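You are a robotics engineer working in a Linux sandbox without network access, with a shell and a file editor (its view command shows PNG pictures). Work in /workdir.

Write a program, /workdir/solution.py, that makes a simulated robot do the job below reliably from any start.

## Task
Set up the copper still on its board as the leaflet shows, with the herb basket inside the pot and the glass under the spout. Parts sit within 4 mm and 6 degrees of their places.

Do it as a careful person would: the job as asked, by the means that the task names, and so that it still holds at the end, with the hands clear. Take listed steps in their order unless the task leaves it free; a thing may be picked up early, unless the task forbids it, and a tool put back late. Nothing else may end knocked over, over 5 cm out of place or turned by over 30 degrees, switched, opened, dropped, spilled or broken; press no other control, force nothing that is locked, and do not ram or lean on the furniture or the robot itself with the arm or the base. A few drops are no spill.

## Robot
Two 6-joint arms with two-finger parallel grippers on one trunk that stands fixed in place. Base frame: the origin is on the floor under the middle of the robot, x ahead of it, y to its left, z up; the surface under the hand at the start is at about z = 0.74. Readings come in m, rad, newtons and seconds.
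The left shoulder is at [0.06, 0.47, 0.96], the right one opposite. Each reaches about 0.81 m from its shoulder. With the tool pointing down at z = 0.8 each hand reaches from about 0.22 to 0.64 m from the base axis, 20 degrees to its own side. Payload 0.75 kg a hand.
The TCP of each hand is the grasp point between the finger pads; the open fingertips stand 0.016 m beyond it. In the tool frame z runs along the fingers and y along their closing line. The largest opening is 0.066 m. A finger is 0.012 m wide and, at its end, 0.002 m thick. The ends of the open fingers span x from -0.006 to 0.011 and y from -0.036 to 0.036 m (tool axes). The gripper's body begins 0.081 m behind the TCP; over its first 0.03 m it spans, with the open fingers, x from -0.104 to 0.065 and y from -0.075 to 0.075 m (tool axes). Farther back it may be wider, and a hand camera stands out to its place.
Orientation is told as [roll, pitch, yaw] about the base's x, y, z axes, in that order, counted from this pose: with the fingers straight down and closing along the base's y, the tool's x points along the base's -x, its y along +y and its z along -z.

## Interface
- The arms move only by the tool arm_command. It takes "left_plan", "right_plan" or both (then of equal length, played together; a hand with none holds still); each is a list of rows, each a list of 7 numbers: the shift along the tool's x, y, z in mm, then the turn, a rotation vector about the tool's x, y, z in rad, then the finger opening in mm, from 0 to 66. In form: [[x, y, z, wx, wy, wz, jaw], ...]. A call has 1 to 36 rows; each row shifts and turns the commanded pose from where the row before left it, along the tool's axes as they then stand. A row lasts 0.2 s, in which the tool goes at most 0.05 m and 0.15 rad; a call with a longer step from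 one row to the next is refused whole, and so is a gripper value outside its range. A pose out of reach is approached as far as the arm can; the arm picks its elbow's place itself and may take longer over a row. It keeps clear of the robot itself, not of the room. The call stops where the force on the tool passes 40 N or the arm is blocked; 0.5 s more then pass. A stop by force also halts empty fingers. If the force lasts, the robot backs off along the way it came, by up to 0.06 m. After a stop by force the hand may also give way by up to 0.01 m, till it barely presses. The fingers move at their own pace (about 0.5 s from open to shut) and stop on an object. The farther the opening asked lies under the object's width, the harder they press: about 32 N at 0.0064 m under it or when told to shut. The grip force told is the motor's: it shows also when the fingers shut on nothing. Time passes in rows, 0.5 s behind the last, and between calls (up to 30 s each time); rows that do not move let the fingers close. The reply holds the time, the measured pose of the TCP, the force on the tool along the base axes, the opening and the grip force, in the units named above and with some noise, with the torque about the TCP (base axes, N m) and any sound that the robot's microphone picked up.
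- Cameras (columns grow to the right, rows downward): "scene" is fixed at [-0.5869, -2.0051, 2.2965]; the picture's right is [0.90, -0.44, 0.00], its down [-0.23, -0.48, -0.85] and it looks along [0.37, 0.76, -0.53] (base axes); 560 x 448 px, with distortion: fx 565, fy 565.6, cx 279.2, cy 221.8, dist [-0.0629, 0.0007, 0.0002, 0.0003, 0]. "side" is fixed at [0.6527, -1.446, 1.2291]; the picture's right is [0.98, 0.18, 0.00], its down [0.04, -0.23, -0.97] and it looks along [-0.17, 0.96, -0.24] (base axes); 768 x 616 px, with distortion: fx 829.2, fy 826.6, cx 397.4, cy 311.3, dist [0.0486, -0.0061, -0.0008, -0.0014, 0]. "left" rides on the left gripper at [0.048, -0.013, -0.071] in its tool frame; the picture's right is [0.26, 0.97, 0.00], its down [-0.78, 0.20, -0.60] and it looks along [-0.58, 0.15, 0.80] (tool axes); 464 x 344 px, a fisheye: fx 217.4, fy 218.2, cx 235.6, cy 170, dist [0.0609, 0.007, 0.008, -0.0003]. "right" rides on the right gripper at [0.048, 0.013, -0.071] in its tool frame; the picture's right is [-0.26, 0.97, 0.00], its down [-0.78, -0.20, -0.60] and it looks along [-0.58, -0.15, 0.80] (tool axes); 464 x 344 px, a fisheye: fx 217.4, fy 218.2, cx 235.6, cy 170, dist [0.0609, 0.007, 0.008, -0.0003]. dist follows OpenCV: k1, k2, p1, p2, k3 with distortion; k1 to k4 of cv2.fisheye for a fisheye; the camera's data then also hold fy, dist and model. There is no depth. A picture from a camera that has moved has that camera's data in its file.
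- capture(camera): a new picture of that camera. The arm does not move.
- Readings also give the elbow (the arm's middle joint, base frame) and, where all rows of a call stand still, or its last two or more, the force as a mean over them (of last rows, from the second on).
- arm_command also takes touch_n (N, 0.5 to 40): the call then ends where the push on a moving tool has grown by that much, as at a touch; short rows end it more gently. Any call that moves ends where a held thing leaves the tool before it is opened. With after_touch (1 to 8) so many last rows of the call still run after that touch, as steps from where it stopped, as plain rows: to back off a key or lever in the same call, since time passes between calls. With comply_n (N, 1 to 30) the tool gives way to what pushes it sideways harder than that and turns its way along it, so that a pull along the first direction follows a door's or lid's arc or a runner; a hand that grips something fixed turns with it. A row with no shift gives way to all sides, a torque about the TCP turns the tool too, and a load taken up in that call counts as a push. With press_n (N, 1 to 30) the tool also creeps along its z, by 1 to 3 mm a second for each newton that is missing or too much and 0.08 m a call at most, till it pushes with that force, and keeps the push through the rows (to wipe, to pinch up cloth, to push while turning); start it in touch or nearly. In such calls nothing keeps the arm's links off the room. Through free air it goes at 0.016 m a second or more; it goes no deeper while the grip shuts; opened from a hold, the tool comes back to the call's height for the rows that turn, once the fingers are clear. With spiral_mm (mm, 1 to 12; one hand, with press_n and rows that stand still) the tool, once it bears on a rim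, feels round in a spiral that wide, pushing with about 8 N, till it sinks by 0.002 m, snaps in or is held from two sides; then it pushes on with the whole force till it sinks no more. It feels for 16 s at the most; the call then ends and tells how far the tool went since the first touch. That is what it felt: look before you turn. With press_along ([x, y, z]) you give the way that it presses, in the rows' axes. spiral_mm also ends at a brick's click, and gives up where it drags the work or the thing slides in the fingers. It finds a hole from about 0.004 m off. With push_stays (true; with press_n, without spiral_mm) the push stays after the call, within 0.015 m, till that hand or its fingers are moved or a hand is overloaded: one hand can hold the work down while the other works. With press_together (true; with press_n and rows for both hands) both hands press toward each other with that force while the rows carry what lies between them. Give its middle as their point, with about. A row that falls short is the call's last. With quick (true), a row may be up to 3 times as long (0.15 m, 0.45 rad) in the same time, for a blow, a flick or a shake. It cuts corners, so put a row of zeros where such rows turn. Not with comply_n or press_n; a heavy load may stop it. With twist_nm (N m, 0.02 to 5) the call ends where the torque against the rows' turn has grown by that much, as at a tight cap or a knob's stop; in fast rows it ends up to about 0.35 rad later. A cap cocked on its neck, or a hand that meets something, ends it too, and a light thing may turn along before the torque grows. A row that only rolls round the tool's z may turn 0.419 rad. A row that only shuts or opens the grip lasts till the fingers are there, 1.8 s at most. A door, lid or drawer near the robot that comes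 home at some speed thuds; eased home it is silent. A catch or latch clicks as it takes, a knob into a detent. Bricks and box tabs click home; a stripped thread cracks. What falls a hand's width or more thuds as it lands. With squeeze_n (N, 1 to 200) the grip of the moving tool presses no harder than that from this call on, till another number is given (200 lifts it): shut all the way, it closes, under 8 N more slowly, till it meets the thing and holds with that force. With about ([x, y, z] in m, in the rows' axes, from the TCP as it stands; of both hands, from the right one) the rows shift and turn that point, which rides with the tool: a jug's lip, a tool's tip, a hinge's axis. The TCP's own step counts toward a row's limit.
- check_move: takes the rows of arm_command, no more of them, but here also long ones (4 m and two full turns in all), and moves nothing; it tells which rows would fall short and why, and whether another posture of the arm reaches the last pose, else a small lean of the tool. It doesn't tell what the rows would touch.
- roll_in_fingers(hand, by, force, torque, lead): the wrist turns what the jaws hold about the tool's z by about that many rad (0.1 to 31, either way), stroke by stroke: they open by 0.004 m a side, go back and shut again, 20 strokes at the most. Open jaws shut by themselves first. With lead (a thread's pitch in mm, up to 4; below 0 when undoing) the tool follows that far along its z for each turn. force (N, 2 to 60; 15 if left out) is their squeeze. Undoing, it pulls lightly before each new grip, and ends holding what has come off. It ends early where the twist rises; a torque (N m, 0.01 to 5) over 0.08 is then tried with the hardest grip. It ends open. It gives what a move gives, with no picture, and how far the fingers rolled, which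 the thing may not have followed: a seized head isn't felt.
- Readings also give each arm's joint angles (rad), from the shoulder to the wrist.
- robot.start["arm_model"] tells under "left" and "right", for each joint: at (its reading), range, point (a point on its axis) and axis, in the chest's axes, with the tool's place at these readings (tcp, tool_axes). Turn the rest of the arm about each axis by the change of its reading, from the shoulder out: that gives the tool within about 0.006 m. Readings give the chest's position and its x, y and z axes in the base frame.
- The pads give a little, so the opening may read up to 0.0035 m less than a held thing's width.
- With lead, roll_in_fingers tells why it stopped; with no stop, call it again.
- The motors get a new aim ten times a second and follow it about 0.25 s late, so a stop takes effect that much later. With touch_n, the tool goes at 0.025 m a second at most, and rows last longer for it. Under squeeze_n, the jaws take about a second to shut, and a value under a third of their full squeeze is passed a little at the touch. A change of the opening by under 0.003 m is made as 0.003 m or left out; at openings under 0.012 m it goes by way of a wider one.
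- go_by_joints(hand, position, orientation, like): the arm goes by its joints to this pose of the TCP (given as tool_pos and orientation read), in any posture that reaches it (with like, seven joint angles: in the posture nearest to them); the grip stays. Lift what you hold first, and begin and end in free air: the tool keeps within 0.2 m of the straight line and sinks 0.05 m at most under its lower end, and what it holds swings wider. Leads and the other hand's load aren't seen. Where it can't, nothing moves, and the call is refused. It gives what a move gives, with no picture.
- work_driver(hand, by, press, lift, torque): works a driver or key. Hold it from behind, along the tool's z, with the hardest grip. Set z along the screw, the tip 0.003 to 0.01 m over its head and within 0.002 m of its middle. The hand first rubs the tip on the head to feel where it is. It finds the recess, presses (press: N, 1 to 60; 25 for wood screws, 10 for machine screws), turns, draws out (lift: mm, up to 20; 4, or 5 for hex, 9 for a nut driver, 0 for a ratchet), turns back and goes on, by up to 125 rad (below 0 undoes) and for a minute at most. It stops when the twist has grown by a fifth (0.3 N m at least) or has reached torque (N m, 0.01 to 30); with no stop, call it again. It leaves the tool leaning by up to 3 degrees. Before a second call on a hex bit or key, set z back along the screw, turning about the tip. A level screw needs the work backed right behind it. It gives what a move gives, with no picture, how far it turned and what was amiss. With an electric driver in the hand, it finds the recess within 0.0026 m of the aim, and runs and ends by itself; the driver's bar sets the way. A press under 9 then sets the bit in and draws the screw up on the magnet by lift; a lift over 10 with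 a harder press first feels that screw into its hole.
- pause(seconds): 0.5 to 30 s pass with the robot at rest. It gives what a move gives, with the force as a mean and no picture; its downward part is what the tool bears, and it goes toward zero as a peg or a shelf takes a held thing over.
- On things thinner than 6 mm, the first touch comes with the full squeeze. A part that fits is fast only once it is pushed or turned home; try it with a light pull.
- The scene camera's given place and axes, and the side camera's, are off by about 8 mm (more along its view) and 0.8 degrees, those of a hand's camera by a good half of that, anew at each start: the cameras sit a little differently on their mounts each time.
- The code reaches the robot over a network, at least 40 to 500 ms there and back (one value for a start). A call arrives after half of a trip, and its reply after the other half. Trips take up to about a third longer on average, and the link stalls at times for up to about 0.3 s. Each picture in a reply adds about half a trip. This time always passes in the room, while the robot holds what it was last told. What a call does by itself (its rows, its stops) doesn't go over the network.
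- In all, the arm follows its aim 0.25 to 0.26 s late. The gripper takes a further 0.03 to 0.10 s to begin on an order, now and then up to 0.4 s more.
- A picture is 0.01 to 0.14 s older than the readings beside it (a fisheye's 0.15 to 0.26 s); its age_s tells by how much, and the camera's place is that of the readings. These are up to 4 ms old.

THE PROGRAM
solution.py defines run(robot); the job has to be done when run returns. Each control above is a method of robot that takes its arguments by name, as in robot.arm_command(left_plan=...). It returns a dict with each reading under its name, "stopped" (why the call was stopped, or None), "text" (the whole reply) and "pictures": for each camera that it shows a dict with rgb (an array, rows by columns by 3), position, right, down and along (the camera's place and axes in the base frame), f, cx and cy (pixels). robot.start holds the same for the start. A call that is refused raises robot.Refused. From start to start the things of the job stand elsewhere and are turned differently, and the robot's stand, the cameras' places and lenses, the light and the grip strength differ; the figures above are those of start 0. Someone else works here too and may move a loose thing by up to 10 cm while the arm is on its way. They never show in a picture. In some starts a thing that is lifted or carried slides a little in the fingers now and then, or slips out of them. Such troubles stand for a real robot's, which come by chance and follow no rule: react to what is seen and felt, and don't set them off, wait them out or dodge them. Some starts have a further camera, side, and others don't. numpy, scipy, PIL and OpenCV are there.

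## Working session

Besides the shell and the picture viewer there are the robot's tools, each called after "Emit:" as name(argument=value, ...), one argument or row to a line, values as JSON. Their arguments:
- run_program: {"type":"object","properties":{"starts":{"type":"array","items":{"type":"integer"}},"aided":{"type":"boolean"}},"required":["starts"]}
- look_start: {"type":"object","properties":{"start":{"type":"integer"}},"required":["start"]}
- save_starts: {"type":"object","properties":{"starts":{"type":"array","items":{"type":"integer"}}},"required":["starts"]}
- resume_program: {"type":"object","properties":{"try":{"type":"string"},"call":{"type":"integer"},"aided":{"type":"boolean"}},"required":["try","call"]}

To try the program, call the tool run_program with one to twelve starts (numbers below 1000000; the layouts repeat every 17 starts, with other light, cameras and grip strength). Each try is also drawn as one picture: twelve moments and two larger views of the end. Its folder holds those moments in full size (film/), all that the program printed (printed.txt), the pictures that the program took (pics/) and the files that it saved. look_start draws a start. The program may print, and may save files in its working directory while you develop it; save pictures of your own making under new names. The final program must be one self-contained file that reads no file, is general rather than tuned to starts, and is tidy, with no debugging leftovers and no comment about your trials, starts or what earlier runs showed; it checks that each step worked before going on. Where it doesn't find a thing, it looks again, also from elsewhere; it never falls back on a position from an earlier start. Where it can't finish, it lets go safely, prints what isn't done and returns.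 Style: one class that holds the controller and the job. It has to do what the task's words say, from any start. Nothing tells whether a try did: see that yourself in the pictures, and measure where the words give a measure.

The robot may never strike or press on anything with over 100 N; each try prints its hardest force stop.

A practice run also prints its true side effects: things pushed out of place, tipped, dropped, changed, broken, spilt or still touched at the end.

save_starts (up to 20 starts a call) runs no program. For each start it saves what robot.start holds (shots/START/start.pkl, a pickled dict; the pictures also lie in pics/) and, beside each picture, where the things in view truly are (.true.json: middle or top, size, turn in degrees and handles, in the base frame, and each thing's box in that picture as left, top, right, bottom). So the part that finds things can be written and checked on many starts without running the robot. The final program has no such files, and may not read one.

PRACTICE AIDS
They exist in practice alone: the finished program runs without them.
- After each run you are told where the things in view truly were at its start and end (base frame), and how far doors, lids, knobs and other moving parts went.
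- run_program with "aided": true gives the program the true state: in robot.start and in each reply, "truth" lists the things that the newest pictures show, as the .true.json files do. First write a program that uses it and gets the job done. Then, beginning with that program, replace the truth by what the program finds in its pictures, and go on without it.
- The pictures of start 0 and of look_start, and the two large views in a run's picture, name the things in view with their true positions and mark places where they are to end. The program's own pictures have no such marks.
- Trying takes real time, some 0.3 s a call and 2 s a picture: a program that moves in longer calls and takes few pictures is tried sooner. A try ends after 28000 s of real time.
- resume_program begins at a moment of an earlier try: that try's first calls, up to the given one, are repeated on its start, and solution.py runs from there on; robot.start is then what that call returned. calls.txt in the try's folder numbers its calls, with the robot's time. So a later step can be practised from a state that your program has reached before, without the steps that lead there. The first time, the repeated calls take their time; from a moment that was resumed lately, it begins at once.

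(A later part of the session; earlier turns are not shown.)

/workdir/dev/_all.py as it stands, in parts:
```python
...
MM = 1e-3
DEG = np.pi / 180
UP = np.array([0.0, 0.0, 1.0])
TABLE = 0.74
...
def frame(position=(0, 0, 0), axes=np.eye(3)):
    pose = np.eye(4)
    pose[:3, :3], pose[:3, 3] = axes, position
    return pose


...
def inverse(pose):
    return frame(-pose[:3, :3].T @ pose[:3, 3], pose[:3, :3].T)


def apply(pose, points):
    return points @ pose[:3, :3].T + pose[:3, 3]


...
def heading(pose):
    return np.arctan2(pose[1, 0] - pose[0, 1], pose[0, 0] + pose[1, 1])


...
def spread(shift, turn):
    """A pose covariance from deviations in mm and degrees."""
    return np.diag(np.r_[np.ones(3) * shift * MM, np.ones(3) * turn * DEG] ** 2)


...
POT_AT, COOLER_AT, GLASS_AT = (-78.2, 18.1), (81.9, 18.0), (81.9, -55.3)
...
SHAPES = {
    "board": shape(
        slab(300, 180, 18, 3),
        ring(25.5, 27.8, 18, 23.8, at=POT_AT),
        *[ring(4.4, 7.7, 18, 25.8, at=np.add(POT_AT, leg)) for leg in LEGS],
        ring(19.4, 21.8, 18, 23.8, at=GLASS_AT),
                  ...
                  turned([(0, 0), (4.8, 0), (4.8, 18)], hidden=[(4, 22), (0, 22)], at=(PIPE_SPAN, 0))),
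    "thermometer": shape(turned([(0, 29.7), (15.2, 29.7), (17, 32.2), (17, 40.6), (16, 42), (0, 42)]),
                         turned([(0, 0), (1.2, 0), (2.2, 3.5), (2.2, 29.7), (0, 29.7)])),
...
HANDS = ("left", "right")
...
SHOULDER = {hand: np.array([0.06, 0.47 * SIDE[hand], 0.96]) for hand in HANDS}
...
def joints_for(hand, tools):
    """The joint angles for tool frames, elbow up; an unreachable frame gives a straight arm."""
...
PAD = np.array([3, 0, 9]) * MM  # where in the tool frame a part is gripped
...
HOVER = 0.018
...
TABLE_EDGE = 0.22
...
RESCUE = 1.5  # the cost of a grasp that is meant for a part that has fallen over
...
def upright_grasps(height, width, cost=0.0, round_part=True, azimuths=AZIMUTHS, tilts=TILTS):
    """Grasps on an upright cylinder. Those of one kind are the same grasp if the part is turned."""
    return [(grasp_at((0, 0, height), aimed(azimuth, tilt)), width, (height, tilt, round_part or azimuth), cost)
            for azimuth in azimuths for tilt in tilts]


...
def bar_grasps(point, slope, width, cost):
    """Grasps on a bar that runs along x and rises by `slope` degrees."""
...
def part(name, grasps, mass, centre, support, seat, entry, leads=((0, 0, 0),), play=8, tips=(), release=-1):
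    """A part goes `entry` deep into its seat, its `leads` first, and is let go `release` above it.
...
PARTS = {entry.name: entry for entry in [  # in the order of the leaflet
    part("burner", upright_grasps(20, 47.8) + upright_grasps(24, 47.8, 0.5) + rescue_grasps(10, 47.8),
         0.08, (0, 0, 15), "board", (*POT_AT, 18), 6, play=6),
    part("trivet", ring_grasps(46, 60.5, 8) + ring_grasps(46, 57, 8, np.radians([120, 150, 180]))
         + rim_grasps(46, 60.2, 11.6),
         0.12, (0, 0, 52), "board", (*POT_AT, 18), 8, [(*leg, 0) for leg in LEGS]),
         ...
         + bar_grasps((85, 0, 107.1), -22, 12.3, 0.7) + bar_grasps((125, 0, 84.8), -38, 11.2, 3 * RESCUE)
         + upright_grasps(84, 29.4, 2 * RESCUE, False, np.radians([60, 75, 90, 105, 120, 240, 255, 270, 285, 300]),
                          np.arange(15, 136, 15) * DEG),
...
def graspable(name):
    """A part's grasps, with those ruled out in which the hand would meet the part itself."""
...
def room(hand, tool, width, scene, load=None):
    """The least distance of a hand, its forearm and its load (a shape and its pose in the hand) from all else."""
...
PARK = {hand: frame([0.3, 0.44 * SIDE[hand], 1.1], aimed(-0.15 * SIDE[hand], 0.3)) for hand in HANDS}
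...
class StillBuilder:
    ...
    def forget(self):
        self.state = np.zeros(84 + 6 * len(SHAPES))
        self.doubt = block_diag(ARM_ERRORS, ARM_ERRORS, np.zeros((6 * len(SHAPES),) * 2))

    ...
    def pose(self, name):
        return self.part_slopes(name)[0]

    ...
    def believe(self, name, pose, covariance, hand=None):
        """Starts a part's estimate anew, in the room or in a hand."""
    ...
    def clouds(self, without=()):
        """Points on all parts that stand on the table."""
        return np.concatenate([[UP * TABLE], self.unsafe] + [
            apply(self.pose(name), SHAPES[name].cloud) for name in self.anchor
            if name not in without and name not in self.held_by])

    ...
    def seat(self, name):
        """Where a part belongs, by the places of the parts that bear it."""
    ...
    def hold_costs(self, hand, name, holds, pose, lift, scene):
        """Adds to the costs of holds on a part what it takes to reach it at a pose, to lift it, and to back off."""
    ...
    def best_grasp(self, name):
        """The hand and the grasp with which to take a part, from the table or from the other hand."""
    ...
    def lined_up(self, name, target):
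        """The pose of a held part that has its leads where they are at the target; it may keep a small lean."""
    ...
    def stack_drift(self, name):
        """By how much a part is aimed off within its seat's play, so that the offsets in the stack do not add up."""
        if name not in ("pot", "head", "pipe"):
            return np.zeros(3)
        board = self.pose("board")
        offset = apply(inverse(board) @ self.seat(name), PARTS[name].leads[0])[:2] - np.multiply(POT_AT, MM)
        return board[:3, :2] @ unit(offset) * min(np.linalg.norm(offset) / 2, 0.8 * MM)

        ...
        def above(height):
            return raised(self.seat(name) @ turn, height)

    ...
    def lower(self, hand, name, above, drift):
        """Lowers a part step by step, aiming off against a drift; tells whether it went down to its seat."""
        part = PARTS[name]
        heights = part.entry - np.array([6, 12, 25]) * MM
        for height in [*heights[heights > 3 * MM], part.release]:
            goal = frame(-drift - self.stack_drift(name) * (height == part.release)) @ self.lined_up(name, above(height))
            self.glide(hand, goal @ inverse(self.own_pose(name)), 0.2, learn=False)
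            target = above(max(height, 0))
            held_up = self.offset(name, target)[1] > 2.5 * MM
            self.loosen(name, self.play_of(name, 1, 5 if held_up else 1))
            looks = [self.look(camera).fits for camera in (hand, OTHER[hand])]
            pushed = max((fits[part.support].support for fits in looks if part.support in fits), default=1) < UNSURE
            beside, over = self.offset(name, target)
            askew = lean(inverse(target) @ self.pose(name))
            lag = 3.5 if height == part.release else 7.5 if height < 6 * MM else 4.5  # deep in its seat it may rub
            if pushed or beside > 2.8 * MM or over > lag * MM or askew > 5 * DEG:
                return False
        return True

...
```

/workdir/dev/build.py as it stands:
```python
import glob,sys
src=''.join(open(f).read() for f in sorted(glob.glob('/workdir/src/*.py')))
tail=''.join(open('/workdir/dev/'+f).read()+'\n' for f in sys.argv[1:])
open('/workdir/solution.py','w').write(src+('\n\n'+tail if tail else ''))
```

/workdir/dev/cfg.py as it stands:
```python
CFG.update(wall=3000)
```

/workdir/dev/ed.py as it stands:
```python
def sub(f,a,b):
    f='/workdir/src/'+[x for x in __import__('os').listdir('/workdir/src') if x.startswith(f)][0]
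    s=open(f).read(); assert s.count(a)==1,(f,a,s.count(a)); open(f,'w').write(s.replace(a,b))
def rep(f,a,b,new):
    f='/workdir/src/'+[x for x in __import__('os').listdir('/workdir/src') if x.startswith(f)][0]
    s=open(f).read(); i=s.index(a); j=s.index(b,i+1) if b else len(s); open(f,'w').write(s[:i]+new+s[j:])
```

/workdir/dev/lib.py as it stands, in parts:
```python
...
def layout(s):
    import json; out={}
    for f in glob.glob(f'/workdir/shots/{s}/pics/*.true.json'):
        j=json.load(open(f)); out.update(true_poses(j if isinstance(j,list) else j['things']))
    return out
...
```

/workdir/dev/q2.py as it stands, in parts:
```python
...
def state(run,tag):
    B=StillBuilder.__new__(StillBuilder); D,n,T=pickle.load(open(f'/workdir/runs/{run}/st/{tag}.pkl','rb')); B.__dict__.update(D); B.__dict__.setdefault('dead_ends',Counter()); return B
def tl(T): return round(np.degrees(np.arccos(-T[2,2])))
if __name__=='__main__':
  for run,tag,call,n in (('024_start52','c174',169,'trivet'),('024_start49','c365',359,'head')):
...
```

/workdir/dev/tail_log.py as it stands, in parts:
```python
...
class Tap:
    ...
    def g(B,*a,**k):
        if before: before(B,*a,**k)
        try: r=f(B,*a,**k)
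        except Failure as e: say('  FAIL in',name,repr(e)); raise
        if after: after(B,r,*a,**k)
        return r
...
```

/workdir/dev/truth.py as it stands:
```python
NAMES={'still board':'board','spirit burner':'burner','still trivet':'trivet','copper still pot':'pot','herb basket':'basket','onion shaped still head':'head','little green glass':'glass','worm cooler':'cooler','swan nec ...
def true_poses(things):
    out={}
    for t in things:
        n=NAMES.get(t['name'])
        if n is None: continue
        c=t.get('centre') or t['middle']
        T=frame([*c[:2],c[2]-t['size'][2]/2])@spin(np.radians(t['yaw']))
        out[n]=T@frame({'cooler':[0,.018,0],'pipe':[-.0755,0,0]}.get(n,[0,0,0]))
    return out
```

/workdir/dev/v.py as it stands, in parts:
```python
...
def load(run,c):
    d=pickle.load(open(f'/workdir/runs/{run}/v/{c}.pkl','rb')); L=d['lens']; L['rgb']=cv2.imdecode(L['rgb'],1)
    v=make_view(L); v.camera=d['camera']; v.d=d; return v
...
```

```bash
cd /workdir; cat src/3_arm.py; ls runs/038_start211/st runs/038_start217/st | head -80; sed -n 1,80p runs/038_start211/log.txt | cut -c1-170
```

```text
# ---------------------------------------------------------------- the arms

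HANDS = ("left", "right")
OTHER = {"left": "right", "right": "left"}
SIDE = {"left": 1, "right": -1}
SHOULDER = {hand: np.array([0.06, 0.47 * SIDE[hand], 0.96]) for hand in HANDS}
SENSE = {"left": np.array([-1, 1, 1, -1, 1, -1]), "right": np.ones(6)}
UPPER_ARM, FOREARM, WRIST = np.array([0.06, 0, 0.3]), 0.3, 0.2
LINK_RADIUS = 0.052
CROOK = np.arctan2(UPPER_ARM[0], UPPER_ARM[2])
JOINT_LOW = np.array([-3.054, -1.815, 0.035, -3.054, -1.833, -3.054])
JOINT_HIGH = np.array([3.054, 1.222, 3.107, 3.054, 2.199, 3.054])
FINGERS_DOWN = np.diag([-1.0, 1, -1])
OPEN = 0.066


def aimed(azimuth, tilt):
    """Tool axes: fingers down, then tilted toward the azimuth; they close level."""
    return rotation([0, 0, azimuth]) @ rotation([0, -tilt, 0]) @ FINGERS_DOWN


def linkage(hand, joints):
    """The tool frame and, for each joint, its axis and a point on it."""
    q = joints * SENSE[hand]
    waist = rotation([0, 0, q[0]])
    elbow = SHOULDER[hand] + waist @ rotation([0, q[1], 0]) @ UPPER_ARM
    forearm = waist @ rotation([0, q[1] + q[2], 0])
    wrist = elbow + FOREARM * forearm[:, 2]
    rolled = forearm @ rotation([0, 0, q[3]])
    axes = rolled @ rotation([0, q[4], 0]) @ rotation([0, 0, q[5]])
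    return SimpleNamespace(
        tool=frame(wrist + WRIST * axes[:, 2], axes), elbow=elbow, wrist=wrist,
        axes=np.array([UP, waist[:, 1], waist[:, 1], forearm[:, 2], rolled[:, 1], axes[:, 2]]) * SENSE[hand][:, None],
        points=np.array([SHOULDER[hand], SHOULDER[hand], elbow, wrist, wrist, wrist]))


def joints_for(hand, tools):
    """The joint angles for tool frames, elbow up; an unreachable frame gives a straight arm."""
    wrist = tools[..., :3, 3] - WRIST * tools[..., :3, 2] - SHOULDER[hand]
    x, y, z = np.moveaxis(wrist, -1, 0)
    upper = np.linalg.norm(UPPER_ARM)
    bend = np.arccos(np.clip((x * x + y * y + z * z - upper ** 2 - FOREARM ** 2) / (2 * upper * FOREARM), -1, 1))
    waist = np.arctan2(y, x)
    pitch = np.arctan2(np.hypot(x, y), z) - np.arctan2(FOREARM * np.sin(bend), upper + FOREARM * np.cos(bend))
    cw, sw, cp, sp = np.cos(waist), np.sin(waist), np.cos(pitch + bend), np.sin(pitch + bend)
    forearm = np.stack([np.stack(row, -1) for row in
                        [(cw * cp, sw * cp, -sp), (-sw, cw, 0 * cw), (cw * sp, sw * sp, cp)]], -2)
    rest = forearm @ tools[..., :3, :3]
    return SENSE[hand] * np.stack([
        waist, pitch - CROOK, bend + CROOK, np.arctan2(rest[..., 1, 2], rest[..., 0, 2]),
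        np.arccos(np.clip(rest[..., 2, 2], -1, 1)), np.arctan2(rest[..., 2, 1], -rest[..., 2, 0])], -1)


def strain(joints, spare=0.0):
    """How awkward postures are: infinite at the limits, and near a straight elbow or wrist."""
    bend, wrist = joints[..., 2] - CROOK, joints[..., 4]
    room = np.minimum(joints - JOINT_LOW, JOINT_HIGH - joints).min(-1)
    cost = (6 * np.maximum(1.0 - bend, 0) ** 2 + 8 * np.maximum(0.55 - wrist, 0) ** 2 + (room < 0.04)
            + 4 * np.maximum(0.5 - room, 0) ** 2 + np.abs(joints) @ [0, 0, 0, 0.03, 0, 0.02])
    return np.where((bend > 0.36 + spare) & (wrist > 0.2 + spare) & (room > 0.012 + 0.6 * spare), cost, np.inf)


def torques_of(chain, centre, mass):
    arms = centre - chain.points
    return 9.8 * mass * (chain.axes[:, 1] * arms[:, 0] - chain.axes[:, 0] * arms[:, 1])


def weight_torques(hand, chain):
    """What the weight of the links asks of each joint, in N m."""
    return (torques_of(chain, (SHOULDER[hand] + chain.elbow) / 2, 0.8) * (np.arange(6) < 2)
            + torques_of(chain, (chain.elbow + chain.wrist) / 2, 0.8) * (np.arange(6) < 3)
            + torques_of(chain, apply(chain.tool, np.array([-0.01, 0, -0.12])), 0.7))


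def shoulder_torques(hand, tools, mass):
    """What the arm and a load at the tool ask of the shoulder, in N m, for many tool frames."""
    joints = joints_for(hand, tools) * SENSE[hand]
    outward = np.stack([np.cos(joints[..., 0]), np.sin(joints[..., 0])], -1)
    elbow = np.linalg.norm(UPPER_ARM) * np.sin(joints[..., 1] + CROOK)
    wrist, palm, load = ((((tools @ [0, 0, -back, 1])[..., :2] - SHOULDER[hand][:2]) * outward).sum(-1)
                         for back in (WRIST, 0.12, 0))
    return 9.8 * (0.8 * elbow + 0.4 * wrist + 0.7 * palm + mass * load)


def servo_lag(weight, load):
    """How far a joint's aim has to lead it: the middle of its band of friction, and half that band's width."""
    middle = -np.array([0, 2, 2, 0, 1, 0]) - [0, 3.4, 3, 0, 0, 0] * weight - [0, 3.8, 4.4, 100, 27, 96] * load
    band = np.array([2.3, 7.5, 6.5, 2.5, 3, 1]) + [0, 1.85, 0, 0, 0, 0] * np.abs(weight + load)
    return middle / 1000, band / 1000


# The finger on the tool's +y side; y counts from the opening at the fingertips.
FINGER_PIECES = [
    [(-2, 0, 16), (8, 0, 16), (-2, 2, 16), (8, 2, 16), (19, 5.5, -38), (19, 25.7, -38),
     (-27, 7, -54), (-27, 14, -54), (-12, 26, -54), (19, 31, -54)],
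    [(x, y, z) for x, z in [(19.5, -38), (24, -45), (26, -52), (24, -58), (0, -58)] for y in (6.5, 31)],
    [(x, y, z) for x in (-28, 20) for y in (7, 34) for z in (-54, -90)],
]
FINGER_EDGES = [  # two ends and the way out of the finger
    [(-1.8, 0, 16), (-26.9, 7, -53), (-1, -1, 0)],
    [(-2, 0, 16), (7.9, 0.1, 16), (0, -1, 1)],
    [(8, 2.1, 16), (18.6, 25.7, -37.9), (1, 1, 0.5)],
    [(9.7, 6.4, -43.6), (4.6, 3.5, -17), (-1, -1, 0)],
]


def finger(side):
    mirror = np.array([1, side, 1])
    model = shape(*[convex(np.array(piece) * mirror) for piece in FINGER_PIECES])
    model.hulls = [np.concatenate([crease[0] for crease in s.creases]) for s in model.solids]
    return model


def finger_edges(width):
    """The straight edges of both fingers, by which a hand's camera finds its own place."""
    creases = [straight_crease(*(np.array([a, b]) * MM + [0, width / 2, 0]) * [1, side, 1],
                               np.array(out) * [1, side, 1], 1.5 * MM)
               for a, b, out in FINGER_EDGES for side in (1, -1)]
    model = shape(solid([], creases, None, np.zeros(3), np.zeros(3)))
    model.solids = ()
    return model


FINGER = {side: finger(side) for side in (1, -1)}
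PALM_PIECES = [  # the rail, the wrist, the camera on its bracket, and the fisheye
    [(x, y, z) for x in (-32, 28) for y in (-75, 75) for z in (-100, -81)],
    [(x, y, z) for x in (-32, 28) for y in (-30, 30) for z in (-215, -100)],
    [(x, y, z) for x, z in [(-30, -112), (-30, -146), (-100, -100), (-112, -128), (-75, -146)] for y in (-23, 23)],
    [(x, y, z) for x, z in [(66, -79), (56, -66), (28, -80), (28, -90), (50, -89)] for y in (-24, 24)],
]
PALM = shape(*map(convex, PALM_PIECES))
PALM_CORNERS = np.concatenate(PALM_PIECES) * MM
FINGER_CORNERS = np.concatenate(FINGER_PIECES) * MM


def hand_pieces(tool, width):
    """The shapes of a hand, each with its frame."""
    return [(PALM, tool)] + [(FINGER[side], tool @ frame([0, side * width / 2, 0])) for side in (1, -1)]


FINGER_DISTANCE = distance_table(FINGER[1], 1.5 * MM)
PALM_DISTANCE = distance_table(PALM, 2 * MM)


def hand_room(tool, width, points):
    """The least distance of points from a hand."""
    local = apply(inverse(tool), points)
    local = local[((local > PALM.low - 0.03) & (local < [0.095, 0.105, 0.045])).all(1)]
    if not len(local):
        return 0.03
    beside = np.c_[local[:, 0], np.abs(local[:, 1]) - width / 2, local[:, 2]]
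    return min(PALM_DISTANCE(local).min(), FINGER_DISTANCE(beside).min())


def finger_corners(width):
    corners = FINGER_CORNERS + [0, width / 2, 0]
    return np.r_[corners, corners * [1, -1, 1]]
runs/038_start211/st:
basket.pkl
burner.pkl
c1003.pkl
c1020.pkl
c118.pkl
c129.pkl
c143.pkl
c162.pkl
c174.pkl
c204.pkl
c219.pkl
c254.pkl
c268.pkl
c297.pkl
c309.pkl
c335.pkl
c345.pkl
c362.pkl
c422.pkl
c439.pkl
c456.pkl
c46.pkl
c516.pkl
c533.pkl
c550.pkl
c59.pkl
c610.pkl
c627.pkl
c644.pkl
c70.pkl
c704.pkl
c721.pkl
c738.pkl
c798.pkl
c815.pkl
c832.pkl
c892.pkl
c909.pkl
c926.pkl
c986.pkl
drives.pkl
end.pkl
glass.pkl
head.pkl
pot.pkl
trivet.pkl

runs/038_start217/st:
basket.pkl
burner.pkl
c107.pkl
c143.pkl
c159.pkl
c181.pkl
c193.pkl
c246.pkl
c260.pkl
c285.pkl
c304.pkl
c328.pkl
c348.pkl
c375.pkl
c398.pkl
c416.pkl
c438.pkl
c457.pkl
c46.pkl
c518.pkl
c536.pkl
c567.pkl
c57.pkl
c578.pkl
c634.pkl
c647.pkl
c660.pkl
c716.pkl
c729.pkl
c746.pkl
c802.pkl
2 t2 SURVEY
2 t2 TOUR
46 t100 ===== burner wall 284
46 t100 PICK left burner tilt 15 at (0.0 0.0 24.0) from (44.7 24.3 74.0) q (0.6 0.5 1.9 -0.3 0.5 0.8)
48 t135  look l boar78 pot72 bask78 burn83 head71 lean 0.0 | true z740 tilt 0 d(6.4 2.3 -0.1)
50 t137  look l boar75 pot69 burn76 bask82 head56 lean 0.0 | true z740 tilt 0 d(6.4 2.2 -0.1)
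52 t139  look l pot74 burn73 bask76 head66 lean 0.0 | true z740 tilt 0 d(6.4 2.1 -0.1)
56 t144  look l pot74 burn76 bask74 head58 lean 0.0 | true z740 tilt 0 d(6.4 2.1 -0.1)
57 t146   jaw l 0 -> 46.4 F 31.9
59 t147  look l pot80 burn82 bask84 head64 | grip (-0.2 -0.2 25.4) w46.4 lean 0.3 | true z757 tilt 0 d(6.6 1.1 -0.2)
59 t147 INSERT left burner
61 t153  look l boar79 pot89 burn76 rest81 pipe86 | grip (0.2 -0.1 25.0) w46.4 | seat (0.2 0.7 23.7) lean 0.4 | true z782 tilt 0 d(7.3 1.6 -0.0)
63 t160    MOVED board (50.0 -3.0 0.0) yaw 0.0 tilt 0
63 t160  look r boar?28 triv84 pot75 burn76 head89 bask84 | grip (0.1 -0.1 25.0) w46.4 | seat (-0.0 0.3 24.5) lean 0.3 | true z783 tilt 0 d(7.1 2.2 -0.2)
63 t160   watch az 71 dip 16 d 0.21
66 t163  look l boar?18 pot84 burn84 rest84 pipe88 | grip (0.2 -0.1 24.9) w46.4 | seat (0.1 0.1 14.7) lean 0.1 | true z773 tilt 0 d(7.4 2.0 0.0)
66 t163   FAIL in insert Failure('the board seems to have moved')
66 t163   FAIL in advance Failure('the board seems to have moved')
66 t163 RECOVER
67 t165   jaw l 0 -> 46.4 F 32.1
68 t166   jaw r 66 -> 66.1 F 0.0
73 t185   jaw r 66 -> 66.1 F 0.1
73 t185 LOSE board
73 t185 FIND_AGAIN board
75 t191  look r rest88 pipe86 triv89 pot74 head81 | grip (0.2 -0.1 24.9) w46.4 lean 0.2 | true z1064 tilt 0 d(6.4 2.9 2.4)
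75 t191   watch az 40 dip 45 d 0.36
77 t195  look r pipe68 rest86 pot85 triv87 head61 | grip (0.2 -0.1 24.9) w46.4 lean 0.3 | true z1064 tilt 0 d(6.6 3.0 2.4)
77 t195   watch az 86 dip 31 d 0.41
79 t203  look r triv86 rest88 pipe84 pot92 cool76 bask84 glas92 | grip (0.2 -0.1 24.9) w46.4 lean 0.3 | true z1064 tilt 0 d(6.7 3.1 2.4)
79 t203   watch az -4 dip 31 d 0.41
80 t215 INSERT left burner
82 t223  look l boar74 pot84 burn76 | grip (0.3 -0.1 24.8) w46.4 | seat (0.3 -2.3 23.0) lean 0.7 | true z781 tilt 0 d(7.6 2.1 0.4)
84 t230  look r boar72 rest91 pipe95 pot78 burn86 | grip (0.2 -0.1 25.0) w46.4 | seat (0.0 -2.8 23.7) lean 0.9 | true z782 tilt 0 d(7.8 1.7 -0.3)
84 t230   watch az 37 dip 18 d 0.21
87 t233  look l boar77 pot88 burn78 | grip (0.3 -0.1 24.9) w46.4 | seat (0.2 -0.1 15.1) lean 0.2 | true z773 tilt 1 d(7.0 1.5 0.2)
89 t236  look r boar87 rest92 pipe87 pot85 burn76 bask85 | grip (0.3 -0.1 24.8) w46.4 | seat (0.3 -0.2 15.1) lean 0.1 | true z773 tilt 0 d(7.0 2.1 0.2)
89 t236   watch az 3 dip 29 d 0.26
92 t239  look l boar75 pot79 burn74 | grip (0.4 -0.0 24.7) w46.4 | seat (0.3 0.2 11.5) lean 0.4 | true z770 tilt 0 d(7.0 1.5 -0.3)
93 t239  look r boar86 rest89 pipe88 pot83 burn79 bask82 | grip (0.4 -0.0 24.6) w46.4 | seat (0.3 0.1 11.7) lean 0.4 | true z770 tilt 0 d(7.0 1.3 -0.2)
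93 t239 LOWER left burner
94 t242    drive l 1 err (0.1 -1.4 5.5) 0.5deg F(-14.4 12.2 -1.5)
95 t242  look l boar73 pot86 burn69 | grip (1.5 0.0 24.3) w46.4 | seat (1.6 -2.1 4.4) lean 6.4 | true z763 tilt 6 d(8.3 1.1 -0.5)
96 t242  look r boar89 rest89 pipe92 pot84 burn70 bask81 | grip (1.6 0.0 24.1) w46.4 | seat (1.6 -2.1 4.6) lean 6.4 | true z763 tilt 6 d(8.3 1.0 -0.2)
98 t244  look l boar74 pot85 burn74 | grip (1.8 -0.0 23.9) w46.4 | seat (2.8 -2.7 14.6) lean 7.1 | true z772 tilt 7 d(8.6 1.4 0.8)
99 t251    drive r 2 err (-4.3 -0.2 -3.9) 0.8deg F(-1.2 0.0 -5.8)
100 t251  look r boar83 triv88 pot78 burn75 head80 bask78 | grip (1.7 -0.0 24.0) w46.4 | seat (2.7 -2.9 15.5) lean 7.1 | true z773 tilt 7 d(8.5 0.2 0.7)
100 t251   watch az 71 dip 16 d 0.21
102 t253  look l boar75 pot92 burn75 | grip (1.7 -0.0 23.9) w46.4 | seat (1.0 0.4 10.9) lean 0.2 | true z770 tilt 0 d(5.8 2.4 -0.9)
103 t253  look r boar83 triv89 pot81 burn68 head86 bask78 | grip (1.7 -0.0 23.7) w46.4 | seat (1.2 0.3 11.3) lean 0.1 | true z770 tilt 0 d(5.9 2.3 -0.5)
106 t256  look l boar73 pot92 burn69 | grip (1.8 -0.0 23.7) w46.4 | seat (0.3 -0.3 15.8) lean 0.2 | true z774 tilt 0 d(6.1 1.7 0.0)
107 t256  look r boar82 triv88 pot79 burn77 head83 bask83 | grip (1.7 -0.0 23.8) w46.4 | seat (0.5 -0.4 15.8) lean 0.1 | true z774 tilt 0 d(6.3 2.6 -0.0)
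107 t256 LOWER left burner
109 t259  look l boar74 pot94 burn78 | grip (2.6 -0.0 23.6) w46.4 | seat (2.3 -1.5 3.5) lean 6.6 | true z761 tilt 7 d(8.1 0.5 0.8)
110 t259  look r boar82 triv90 pot77 burn73 head82 bask83 | grip (2.5 -0.0 23.7) w46.4 | seat (2.4 -1.5 3.4) lean 6.6 | true z761 tilt 7 d(8.2 0.5 0.6)
112 t261  look l boar75 pot88 burn76 | grip (2.6 0.0 23.4) w46.4 | seat (2.7 -1.1 14.2) lean 7.0 | true z772 tilt 7 d(8.6 0.9 0.4)
114 t268  look r boar85 rest90 pipe89 pot85 burn84 bask81 | grip (2.6 0.1 23.2) w46.4 | seat (3.9 -1.5 15.4) lean 7.4 | true z773 tilt 7 d(8.7 0.5 0.7)
114 t268   watch az 3 dip 29 d 0.26
114 t268   FAIL in insert Failure('the left arm does not reach far enough with the burner')
114 t268   FAIL in advance Failure('the left arm does not reach far enough with the burner')
114 t268 RECOVER
115 t270   jaw l 0 -> 46.4 F 31.3
116 t271   jaw r 66 -> 66.1 F 0.1
118 t280 SET_DOWN left burner
120 t300  look l boar79 triv90 burn78 bask66 | grip (2.6 -0.1 23.9) w46.4 lean 0.6 | true z758 tilt 0 d(7.4 1.7 -0.9)
124 t304  look l boar80 triv90 burn74 bask68 | grip (2.4 -0.1 24.3) w46.4 lean 0.2 | true z746 tilt 0 d(6.1 1.7 -1.3)
125 t306 LET_GO left burner
126 t309   jaw l 60 -> 60.4 F 0.0
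127 t309  look l boar81 burn79 bask66 lean 0.5 | true z740 tilt 0 d(6.0 1.9 -1.1)
128 t311 INSPECT burner
129 t311  look l boar81 triv81 burn76 bask82 lean 0.8 | true z740 tilt 0 d(6.3 1.5 -1.6)
129 t311 PICK left burner tilt 53 at (0.0 0.0 24.0) from (44.0 20.0 73.8) q (0.3 0.7 2.0 1.7 0.8 -2.5)
131 t319  look l boar79 pot84 triv81 rest74 burn81 pipe80 lean 0.4 | true z740 tilt 0 d(6.2 1.5 -0.3)
133 t321  look l boar86 pot75 triv84 burn77 rest74 pipe87 lean 0.2 | true z740 tilt 0 d(6.4 1.5 -0.3)
135 t323  look l boar83 pot72 triv86 burn80 rest75 pipe88 lean 0.1 | true z740 tilt 0 d(6.4 1.5 -0.4)
140 t330  look l boar83 pot79 triv88 burn81 rest77 pipe85 lean 0.1 | true z740 tilt 0 d(6.5 1.5 -0.5)
141 t331   jaw l 0 -> 46.4 F 31.6
143 t333  look l boar93 pot79 triv92 burn78 rest84 pipe84 | grip (-0.3 0.2 23.3) w46.4 lean 0.8 | true z758 tilt 0 d(6.8 1.0 0.3)
143 t333 INSERT left burner
145 t337  look l boar73 burn84 pipe88 cool90 hold88 | grip (-0.5 0.3 23.7) w46.4 | seat (0.2 -0.4 24.5) lean 2.2 | true z783 tilt 1 d(6.9 1.6 -0.4)
147 t345  look r boar74 triv82 pot69 burn67 head75 | grip (-0.2 -0.1 23.5) w46.4 | seat (0.7 -1.1 26.8) lean 1.1 | true z785 tilt 1 d(6.4 1.8 -0.1)
```

```bash
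cd /workdir/dev; export OMP_NUM_THREADS=1 OPENBLAS_NUM_THREADS=1; python - <<'E'
from ed import *
sub('6e',"            goal = frame(-drift - self.stack_drift(name) * (height == part.release)) @ self.lined_up(name, above(height))\n",
"            aside = drift + self.stack_drift(name) * (height == part.release)\n            goal = frame(-aside) @ self.lined_up(name, above(height))\n")
E
ls ../shots | tr '\n' ' '; cat > r1.py <<'E'
from q2 import *
for s in range(17):
    L=layout(s)
    if 'board' not in L: print(s,'none'); continue
    b=L['board']; out=[]
    for at in (POT_AT,COOLER_AT,GLASS_AT):
        p=apply(b,np.r_[at,0]*MM); out.append(min(np.linalg.norm((p-SHOULDER[h])[:2]) for h in HANDS))
    print(s,b[:2,3].round(3),round(np.degrees(heading(b))),np.round(out,3), ' '.join(f"{n[:4]}{min(np.linalg.norm((L[n][:3,3]-SHOULDER[h])[:2]) for h in HANDS):.2f}" for n in PARTS if n in L))
E
python r1.py; grep -h "MOVED" ../runs/*/log.txt | awk '{print}' | grep -v "tilt [1-9]" | awk -F'[()]' '{split($2,a," "); if (sqrt(a[1]^2+a[2]^2)>40 && a[3]^2<1) print}' | cut -c1-80 | sort -k4,4 | head -60
```

```text
0 1 10 11 12 13 14 15 16 2 3 4 5 6 7 8 9 0 [ 0.47 -0.02] -165 [0.67 0.53 0.56] burn0.47 triv0.31 pot0.48 bask0.70 head0.67 glas0.39 cool0.38 pipe0.52 ther0.60
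1 [ 0.46 -0.06] 29 [0.51 0.66 0.64] burn0.42 triv0.35 pot0.50 bask0.50 head0.65 glas0.34 cool0.34 pipe0.56 ther0.44
2 [0.59 0.08] -94 [0.63 0.71 0.66] burn0.52 triv0.35 pot0.42 bask0.51 head0.52 glas0.48 cool0.38 pipe0.61 ther0.50
3 [ 0.49 -0.18] 177 [0.58 0.45 0.5 ] burn0.41 triv0.48 pot0.67 bask0.35 head0.56 glas0.50 cool0.29 pipe0.50 ther0.41
4 [ 0.51 -0.01] 164 [0.67 0.59 0.55] burn0.60 triv0.48 pot0.42 bask0.64 head0.55 glas0.43 cool0.44 pipe0.62 ther0.49
5 [0.55 0.04] 176 [0.72 0.6  0.55] burn0.43 triv0.26 pot0.52 bask0.67 head0.59 glas0.46 cool0.35 pipe0.56 ther0.45
6 [ 0.49 -0.12] -86 [0.61 0.52 0.46] burn0.51 triv0.35 pot0.57 bask0.47 head0.69 glas0.51 cool0.41 pipe0.57 ther0.35
7 [0.55 0.07] 2 [0.56 0.69 0.73] burn0.44 triv0.42 pot0.57 bask0.43 head0.68 glas0.49 cool0.32 pipe0.66 ther0.46
8 [ 0.44 -0.01] 177 [0.64 0.54 0.51] burn0.40 triv0.28 pot0.54 bask0.64 head0.55 glas0.41 cool0.40 pipe0.59 ther0.41
9 [ 0.56 -0.05] -113 [0.71 0.59 0.56] burn0.52 triv0.28 pot0.38 bask0.41 head0.53 glas0.33 cool0.40 pipe0.56 ther0.42
10 [ 0.45 -0.01] 85 [0.54 0.55 0.61] burn0.39 triv0.31 pot0.48 bask0.36 head0.69 glas0.47 cool0.31 pipe0.55 ther0.72
11 [ 0.43 -0.08] 2 [0.5  0.61 0.56] burn0.49 triv0.35 pot0.59 bask0.33 head0.57 glas0.63 cool0.38 pipe0.56 ther0.66
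12 [ 0.47 -0.06] -90 [0.62 0.54 0.48] burn0.37 triv0.57 pot0.52 bask0.41 head0.68 glas0.49 cool0.28 pipe0.53 ther0.66
13 [ 0.44 -0.03] -89 [0.57 0.54 0.48] burn0.35 triv0.32 pot0.50 bask0.69 head0.47 glas0.46 cool0.41 pipe0.67 ther0.39
14 [ 0.46 -0.13] -93 [0.59 0.48 0.42] burn0.50 triv0.39 pot0.60 bask0.52 head0.75 glas0.68 cool0.48 pipe0.59 ther0.64
15 [ 0.44 -0.04] -92 [0.59 0.53 0.47] burn0.49 triv0.32 pot0.50 bask0.45 head0.72 glas0.33 cool0.30 pipe0.67 ther0.66
16 [ 0.48 -0.04] -92 [0.62 0.55 0.5 ] burn0.67 triv0.36 pot0.50 bask0.46 head0.54 glas0.34 cool0.35 pipe0.57 ther0.31
170 t335    MOVED basket (66.0 -7.0 0.0) yaw -1.0 tilt 0
181 t341    MOVED basket (-48.0 -54.0 0.0) yaw -2.0 tilt 0
196 t383    MOVED basket (33.0 52.0 0.0) yaw 1.0 tilt 0
48 t152    MOVED board (-58.0 24.0 0.0) yaw -1.0 tilt 0
62 t160    MOVED board (-44.0 79.0 0.0) yaw -2.0 tilt 0
63 t160    MOVED board (50.0 -3.0 0.0) yaw 0.0 tilt 0
64 t170    MOVED board (9.0 -81.0 0.0) yaw 0.0 tilt 0
65 t165    MOVED board (-3.0 77.0 0.0) yaw 0.0 tilt 0
50 t126    MOVED burner (28.0 -59.0 0.0) yaw 2.0 tilt 0
50 t131    MOVED burner (-27.0 -72.0 0.0) yaw 6.0 tilt 0
50 t135    MOVED burner (7.0 -52.0 0.0) yaw 0.0 tilt 0
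50 t137    MOVED burner (54.0 -76.0 0.0) yaw -3.0 tilt 0
50 t138    MOVED burner (94.0 5.0 0.0) yaw -2.0 tilt 0
50 t142    MOVED burner (-37.0 -71.0 0.0) yaw 11.0 tilt 0
50 t142    MOVED burner (51.0 65.0 0.0) yaw 6.0 tilt 0
50 t157    MOVED burner (-54.0 -13.0 0.0) yaw -2.0 tilt 0
311 t620    MOVED cooler (-9.0 -65.0 0.0) yaw 0.0 tilt 0
315 t597    MOVED cooler (43.0 71.0 0.0) yaw 0.0 tilt 0
347 t801    MOVED cooler (-22.0 83.0 0.0) yaw -1.0 tilt 0
409 t677    MOVED cooler (-87.0 38.0 0.0) yaw 2.0 tilt 0
419 t922    MOVED cooler (-17.0 58.0 0.0) yaw 0.0 tilt 0
250 t482    MOVED glass (-63.0 -32.0 0.0) yaw -1.0 tilt 0
260 t564    MOVED glass (-6.0 -80.0 0.0) yaw 0.0 tilt 0
344 t586    MOVED glass (-43.0 86.0 0.0) yaw 9.0 tilt 0
119 t237    MOVED head (-49.0 15.0 0.0) yaw 0.0 tilt 0
48 t136    MOVED head (32.0 -50.0 0.0) yaw 1.0 tilt 0
72 t174    MOVED head (2.0 -56.0 0.0) yaw 0.0 tilt 0
92 t209    MOVED head (62.0 -29.0 0.0) yaw 0.0 tilt 0
390 t696    MOVED holder (-2.0 43.0 0.0) yaw -2.0 tilt 0
440 t954    MOVED holder (-17.0 -59.0 0.0) yaw -6.0 tilt 0
107 t219    MOVED pot (77.0 41.0 0.0) yaw 2.0 tilt 0
127 t270    MOVED pot (81.0 -6.0 0.0) yaw 0.0 tilt 0
143 t317    MOVED pot (-15.0 -88.0 0.0) yaw 1.0 tilt 0
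163 t394    MOVED pot (55.0 4.0 0.0) yaw 1.0 tilt 0
48 t145    MOVED pot (-25.0 83.0 0.0) yaw 0.0 tilt 0
90 t209    MOVED pot (44.0 28.0 0.0) yaw 0.0 tilt 0
```

```bash
cd /workdir/dev; export OMP_NUM_THREADS=1 OPENBLAS_NUM_THREADS=1; cat > mc1.py <<'E'
from q2 import *
import sys
def setup(s,name,shift):
    B=state('038_start217','burner'); L=layout(s); B.forget(); B.anchor={}; B.held_by={}; B.shunned={h:[] for h in HANDS}
    for h in HANDS: B.joints[h]=joints_for(h,PARK[h])
    for n in SHAPES:
        if n in L: B.believe(n,L[n],spread(1,1))
    moved=[name]+{'holder':['thermometer'],'rest':['pipe']}.get(name,[])
    order=list(PARTS); act={'holder':'thermometer','rest':'pipe','board':'burner'}.get(name,name)
    for n in order[:order.index(act)]: B.believe(n,B.seat(n),spread(1,1))
    for n in moved: B.believe(n,frame(shift)@B.pose(n),spread(1,1))
    c=apply(B.pose(name),SHAPES[name].cloud)
    if cKDTree(B.clouds(moved)[:,:2]).query(c[:,:2])[0].min()<0.008 or c[:,0].min()<TABLE_EDGE+.01: return None,None
    if name!='board' and (np.abs(apply(inverse(B.pose('board')),c)[:,:2])<[.15,.09]).all(1).any(): return None,None
    return B,act
if __name__=='__main__':
    R=np.random.default_rng(int(sys.argv[1])); t0=time.time()
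    while time.time()-t0<500:
        s=R.integers(17); name=R.choice(['burner','trivet','pot','basket','head','glass','cooler','holder','rest']); a=R.uniform(0,6.28); d=R.uniform(.05,.1)
        B,act=setup(s,name,[d*np.cos(a),d*np.sin(a),0])
        if B is None: continue
        P=B.pose(act)[:3,3]; dist=min(np.linalg.norm((P-SHOULDER[h])[:2]) for h in HANDS)
        if dist<.66 and R.random()<.7: print('skip',flush=True); continue
        try: r=B.best_grasp(act); r='ok'
        except Failure as e: r='FAIL'
        print(r,s,name,P[:2].round(3),round(dist,3),flush=True)
E
(python mc1.py 1 > mc1a.txt 2>&1 &) ; python mc1.py 2 > mc1b.txt 2>&1; sleep 10; cat mc1a.txt mc1b.txt | cut -d' ' -f1 | sort | uniq -c; grep -h FAIL mc1?.txt | sort -k3,3; grep -h ^ok mc1?.txt | awk '$NF>0.73' | sort -k3,3
```

```text
     15 
      1 KeyError:
      1 Traceback
     17 ok
     18 skip
ok 0 head [0.72 0.14] 0.736
ok 10 head [0.75 0.15] 0.759
ok 7 head [0.79 0.46] 0.733
```

```bash
cd /workdir/dev; cat mc1a.txt | tail -20; tail -22 mc1b.txt; pgrep -f mc1.py
```

```text
ok 14 head [0.72 0.29] 0.684
skip
skip
ok 8 head [0.71 0.48] 0.647
ok 4 head [0.57 0.35] 0.528
ok 7 head [0.79 0.46] 0.733
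skip
skip
ok 5 holder [ 0.41 -0.33] 0.376
ok 0 trivet [0.37 0.24] 0.385
skip
skip
ok 10 pot [0.6  0.33] 0.556
skip
ok 14 holder [ 0.76 -0.45] 0.695
ok 0 head [0.72 0.14] 0.736
skip
ok 4 pot [0.42 0.2 ] 0.454
skip
skip
ok 7 basket [0.55 0.33] 0.508
ok 13 basket [0.66 0.16] 0.675
skip
ok 9 head [0.52 0.28] 0.499
skip
Traceback (most recent call last):
  File "/workdir/dev/mc1.py", line 20, in <module>
    B,act=setup(s,name,[d*np.cos(a),d*np.sin(a),0])
          ~~~~~^^^^^^^^^^^^^^^^^^^^^^^^^^^^^^^^^^^^
  File "/workdir/dev/mc1.py", line 11, in setup
    for n in moved: B.believe(n,frame(shift)@B.pose(n),spread(1,1))
                                             ~~~~~~^^^
  File "/workdir/dev/_all.py", line 1175, in pose
    return self.part_slopes(name)[0]
           ~~~~~~~~~~~~~~~~^^^^^^
  File "/workdir/dev/_all.py", line 1167, in part_slopes
    pose, slopes = self.own_pose(name), np.zeros((6, len(self.state)))
                   ~~~~~~~~~~~~~^^^^^^
  File "/workdir/dev/_all.py", line 1164, in own_pose
    return self.anchor[name] @ nudge(self.state[self.slot[name]])
           ~~~~~~~~~~~^^^^^^
KeyError: np.str_('rest')
10470
```

```bash
cd /workdir/dev; export OMP_NUM_THREADS=1 OPENBLAS_NUM_THREADS=1; pkill -f mc1.py; cat > mc2.py <<'E'
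from q2 import *
for name in ['basket','head','thermometer','glass','burner','pot']:
    part=graspable(name); B=state('038_start217','burner'); B.forget(); out=[]
    for az in (-30,-15,0):
        row=[]
        for d in np.arange(.72,.83,.01):
            P=frame([.06+d*np.cos(az*DEG),.47+d*np.sin(az*DEG),TABLE+(0.004 if name=='thermometer' else 0)])
            c=B.hold_costs('left',name,(part.frames,part.opening,part.cost),P,HOVER,np.array([UP*TABLE]))
            if np.isfinite(c).any(): row.append(d)
        out.append(round(max(row,default=0),2))
    print(name,out,flush=True)
E
python mc2.py; ls /workdir/dev/*.png /workdir/pics | head -20
```

```text
basket [np.float64(0.75), np.float64(0.75), np.float64(0.75)]
head [np.float64(0.77), np.float64(0.77), np.float64(0.77)]
thermometer [np.float64(0.75), np.float64(0.75), np.float64(0.75)]
glass [np.float64(0.75), np.float64(0.75), np.float64(0.75)]
burner [np.float64(0.74), np.float64(0.74), np.float64(0.74)]
pot [np.float64(0.77), np.float64(0.77), np.float64(0.76)]
/workdir/dev/a.png
/workdir/dev/b.png
/workdir/dev/c.png
/workdir/dev/m0.png
/workdir/dev/m1.png
/workdir/dev/m2.png
/workdir/dev/m_basket.png
/workdir/dev/m_board.png
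/workdir/dev/m_burner.png
/workdir/dev/m_cooler.png
/workdir/dev/m_glass.png
/workdir/dev/m_head.png
/workdir/dev/m_pipe.png
/workdir/dev/m_pot.png
/workdir/dev/m_rest.png
/workdir/dev/m_thermometer.png
/workdir/dev/m_trivet.png
/workdir/dev/us_005_start12_left.png
/workdir/dev/us_005_start12_right.png
/workdir/dev/us_005_start3_left.png
```

View /workdir/start0/pics/000_scene.png

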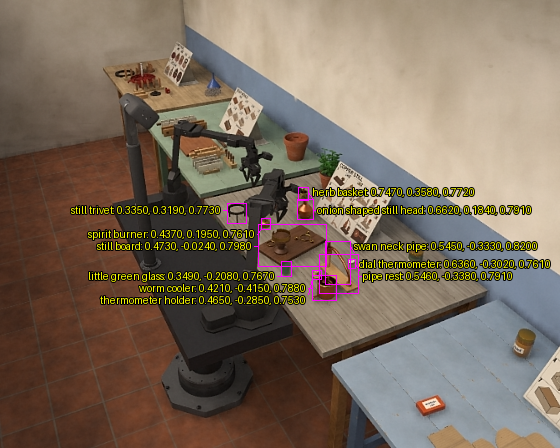

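```bash
cd /workdir/dev; export OMP_NUM_THREADS=1 OPENBLAS_NUM_THREADS=1; cat > t3.py <<'E'
from q2 import *
B=state('038_start217','c518'); d=load('038_start217',509).d; P=d['poses']['pipe']; B.believe('pipe',P,spread(1,1)); n='pipe'
print(d['truth'].get('pipe'))
scene=B.clouds([n]); h='right'
for pt,slope,w in [((140,0,71),-46,10.8),((150,0,60),-56,10.4),((157,0,45),-72,10),((160,0,25),-90,9.6),((0,0,127),-90,12)]:
    G=bar_grasps(pt,slope,w,0); F=np.array([g[0] for g in G]); c=np.array([g[3] for g in G]); op=np.full(len(G),(w+16)*MM)
    cs=B.hold_costs(h,n,(F,op,c),P,HOVER+17*MM,scene)
    print(pt,len(G),np.isfinite(cs).sum(),[(round(cs[i],1),tl(P@F[i]),round(room(h,P@F[i],op[i],scene)*1e3,1)) for i in np.argsort(cs)[:min(4,np.isfinite(cs).sum())]])
E
python t3.py; sed -n '/^398 /,/^530 /p' ../runs/038_start217/log.txt | cut -c1-150 | grep -v "watch az" | head -60
```

```text
({'name': 'swan neck pipe', 'centre': [0.731, -0.18, 0.761], 'size': [0.181, 0.03, 0.136], 'yaw': -97.0, 'tilt': 109, 'foot_top_z': [0.715, 0.806]}, array([[-0.12,  0.99,  0.  ,  0.74],
       [-0.99, -0.12,  0.  , -0.11],
       [ 0.  ,  0.  ,  1.  ,  0.69],
       [ 0.  ,  0.  ,  0.  ,  1.  ]]))
(140, 0, 71) 536 4 [(np.float64(16.9), 33, np.float64(-2.3)), (np.float64(17.0), 33, np.float64(-2.2)), (np.float64(17.5), 33, np.float64(-2.3)), (np.float64(17.5), 33, np.float64(-2.2))]
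(150, 0, 60) 528 12 [(np.float64(9.9), 33, np.float64(0.8)), (np.float64(10.0), 33, np.float64(0.8)), (np.float64(14.5), 48, np.float64(-0.9)), (np.float64(14.6), 48, np.float64(-1.5))]
(157, 0, 45) 486 10 [(np.float64(3.2), 48, np.float64(5.0)), (np.float64(3.3), 48, np.float64(5.0)), (np.float64(4.0), 45, np.float64(3.1)), (np.float64(4.0), 45, np.float64(3.0))]
(160, 0, 25) 480 7 [(np.float64(3.6), 55, np.float64(7.0)), (np.float64(3.7), 48, np.float64(11.0)), (np.float64(3.8), 45, np.float64(10.9)), (np.float64(4.1), 45, np.float64(6.8))]
(0, 0, 127) 480 0 []
398 t809 FIND_AGAIN pipe
400 t814    MOVED rest (-3.0 -2.0 0.0) yaw 2.0 tilt 0
400 t814  look r boar86 rest57
402 t819  look r cool98 rest?50
405 t831  look r rest56 boar72 hold92 glas80
405 t831 MEASURE pipe
407 t849  look r rest?24 pipe82 lean 107.8 | true z693 tilt 109 d(65.2 -20.1 96.1)
410 t859  look l pipe64 rest?39 lean 108.3 | true z693 tilt 109 d(64.6 -20.0 96.8)
410 t859 LOSE pipe
410 t859   FAIL in advance Failure('no hand can bring the pipe to its place')
410 t859 RECOVER
411 t870   jaw l 66 -> 65.7 F 0.0
414 t881   jaw r 66 -> 65.8 F 0.1
416 t890 FIND_AGAIN pipe
418 t895  look r boar83 rest53
420 t900  look r cool97 rest51
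423 t911  look r rest63 boar67 hold89 glas80
423 t911 MEASURE pipe
425 t929  look r rest?28 boar88 pipe79 triv98 lean 103.4 | true z693 tilt 109 d(70.6 -20.9 84.9)
428 t939  look l pipe?36 rest?43 lean 103.4 | true z693 tilt 109 d(70.6 -20.9 84.9)
428 t939 PICK right pipe tilt 27 at (125.0 0.0 84.8) from (81.1 -12.6 77.8) q (0.3 1.2 0.7 0.1 0.8 -1.8)
432 t969  look r rest?21 pipe68 triv93 lean 103.8 | true z693 tilt 109 d(70.8 -20.7 85.2)
434 t972  look r rest?21 pipe73 boar93 lean 103.9 | true z693 tilt 109 d(70.5 -20.8 85.5)
434 t972   FAIL in pick Failure('the rest seems to have moved')
434 t972   FAIL in advance Failure('the rest seems to have moved')
434 t972 RECOVER
435 t974   jaw l 66 -> 65.7 F 0.2
436 t976   jaw r 41 -> 40.8 F 0.1
439 t987   jaw l 66 -> 65.7 F 0.0
440 t988   jaw r 55 -> 54.8 F 0.0
440 t988 LOSE rest
440 t988 FIND_AGAIN rest
442 t993  look r boar68 pipe?49 lean 103.9 | true z693 tilt 109 d(70.5 -20.8 85.5)
444 t998  look r cool95 pipe53 lean 104.1 | true z693 tilt 109 d(70.5 -20.7 86.2)
445 t1005    drive r 1 err (-1.4 1.1 -5.8) 0.5deg F(-4.7 0.4 -4.4)
446 t1005  look r boar87 pipe58 hold91 glas90 ther97 lean 104.3 | true z693 tilt 109 d(70.5 -20.5 86.8)
446 t1005 MEASURE pipe
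448 t1024  look r rest91 pipe80 lean 107.1 | true z693 tilt 109 d(68.4 -20.3 93.6)
451 t1033  look l pipe?40 rest83 lean 107.1 | true z693 tilt 109 d(68.2 -20.2 93.5)
451 t1033 LOSE pipe
451 t1033   FAIL in advance Failure('no hand can bring the pipe to its place')
451 t1033 RECOVER
452 t1044   jaw l 66 -> 65.7 F 0.0
455 t1056   jaw r 66 -> 65.8 F 0.0
457 t1065 FIND_AGAIN pipe
459 t1070  look r boar91 rest70
461 t1075  look r cool99 rest70
464 t1087  look r rest77 boar75 hold91 glas84
464 t1087 TOUR
467 t1104  look l boar80 pot76 head74 triv?49 rest77
469 t1108  look l boar80 pot73 head76 cool?48 triv57 glas74
471 t1112  look l boar67 pot90 head74 cool72 triv58 glas75
473 t1116  look l boar84 pot73 glas78
475 t1121  look l 
477 t1125  look l 
479 t1129  look l rest80
481 t1134  look l 
483 t1141  look l boar74 pot67 head65 rest72 triv86 cool76
485 t1144  look l boar82 pot62 head60 triv69 rest81 cool83
488 t1155  look r boar69 cool76 rest80 pot86 head78 glas64
```

```bash
cd /workdir/dev; export OMP_NUM_THREADS=1 OPENBLAS_NUM_THREADS=1; python - <<'E'
from ed import *
sub('5_',"""         + upright_grasps(84, 29.4, 2 * RESCUE""","""         + bar_grasps((159, 0, 38), -80, 10, 3 * RESCUE)
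         + upright_grasps(84, 29.4, 2 * RESCUE""")
E
cat > t4.py <<'E'
from q2 import *
B=state('038_start217','c518'); d=load('038_start217',509).d; P=d['poses']['pipe']; B.believe('pipe',P,spread(1,1)); n='pipe'
t=time.time(); h,_,i=B.best_grasp(n); print(h,apply(PARTS[n].frames[i],PAD),tl(P@PARTS[n].frames[i]),time.time()-t)
E
python t4.py; echo "CFG.update(wall=3000,resume='/workdir/runs/038_start217/st/c398.pkl')" > cfg.py; cd ..; python dev/build.py tail_log.py; sed -n 396,400p runs/038_start217/calls.txt | cut -c1-150
```

```text
right [0.16 0.   0.04] 48 18.791701078414917
396 800.5 s arm_command
397 803.1 s arm_command
398 808.8 s arm_command
399 813.9 s arm_command
400 814.2 s capture
```

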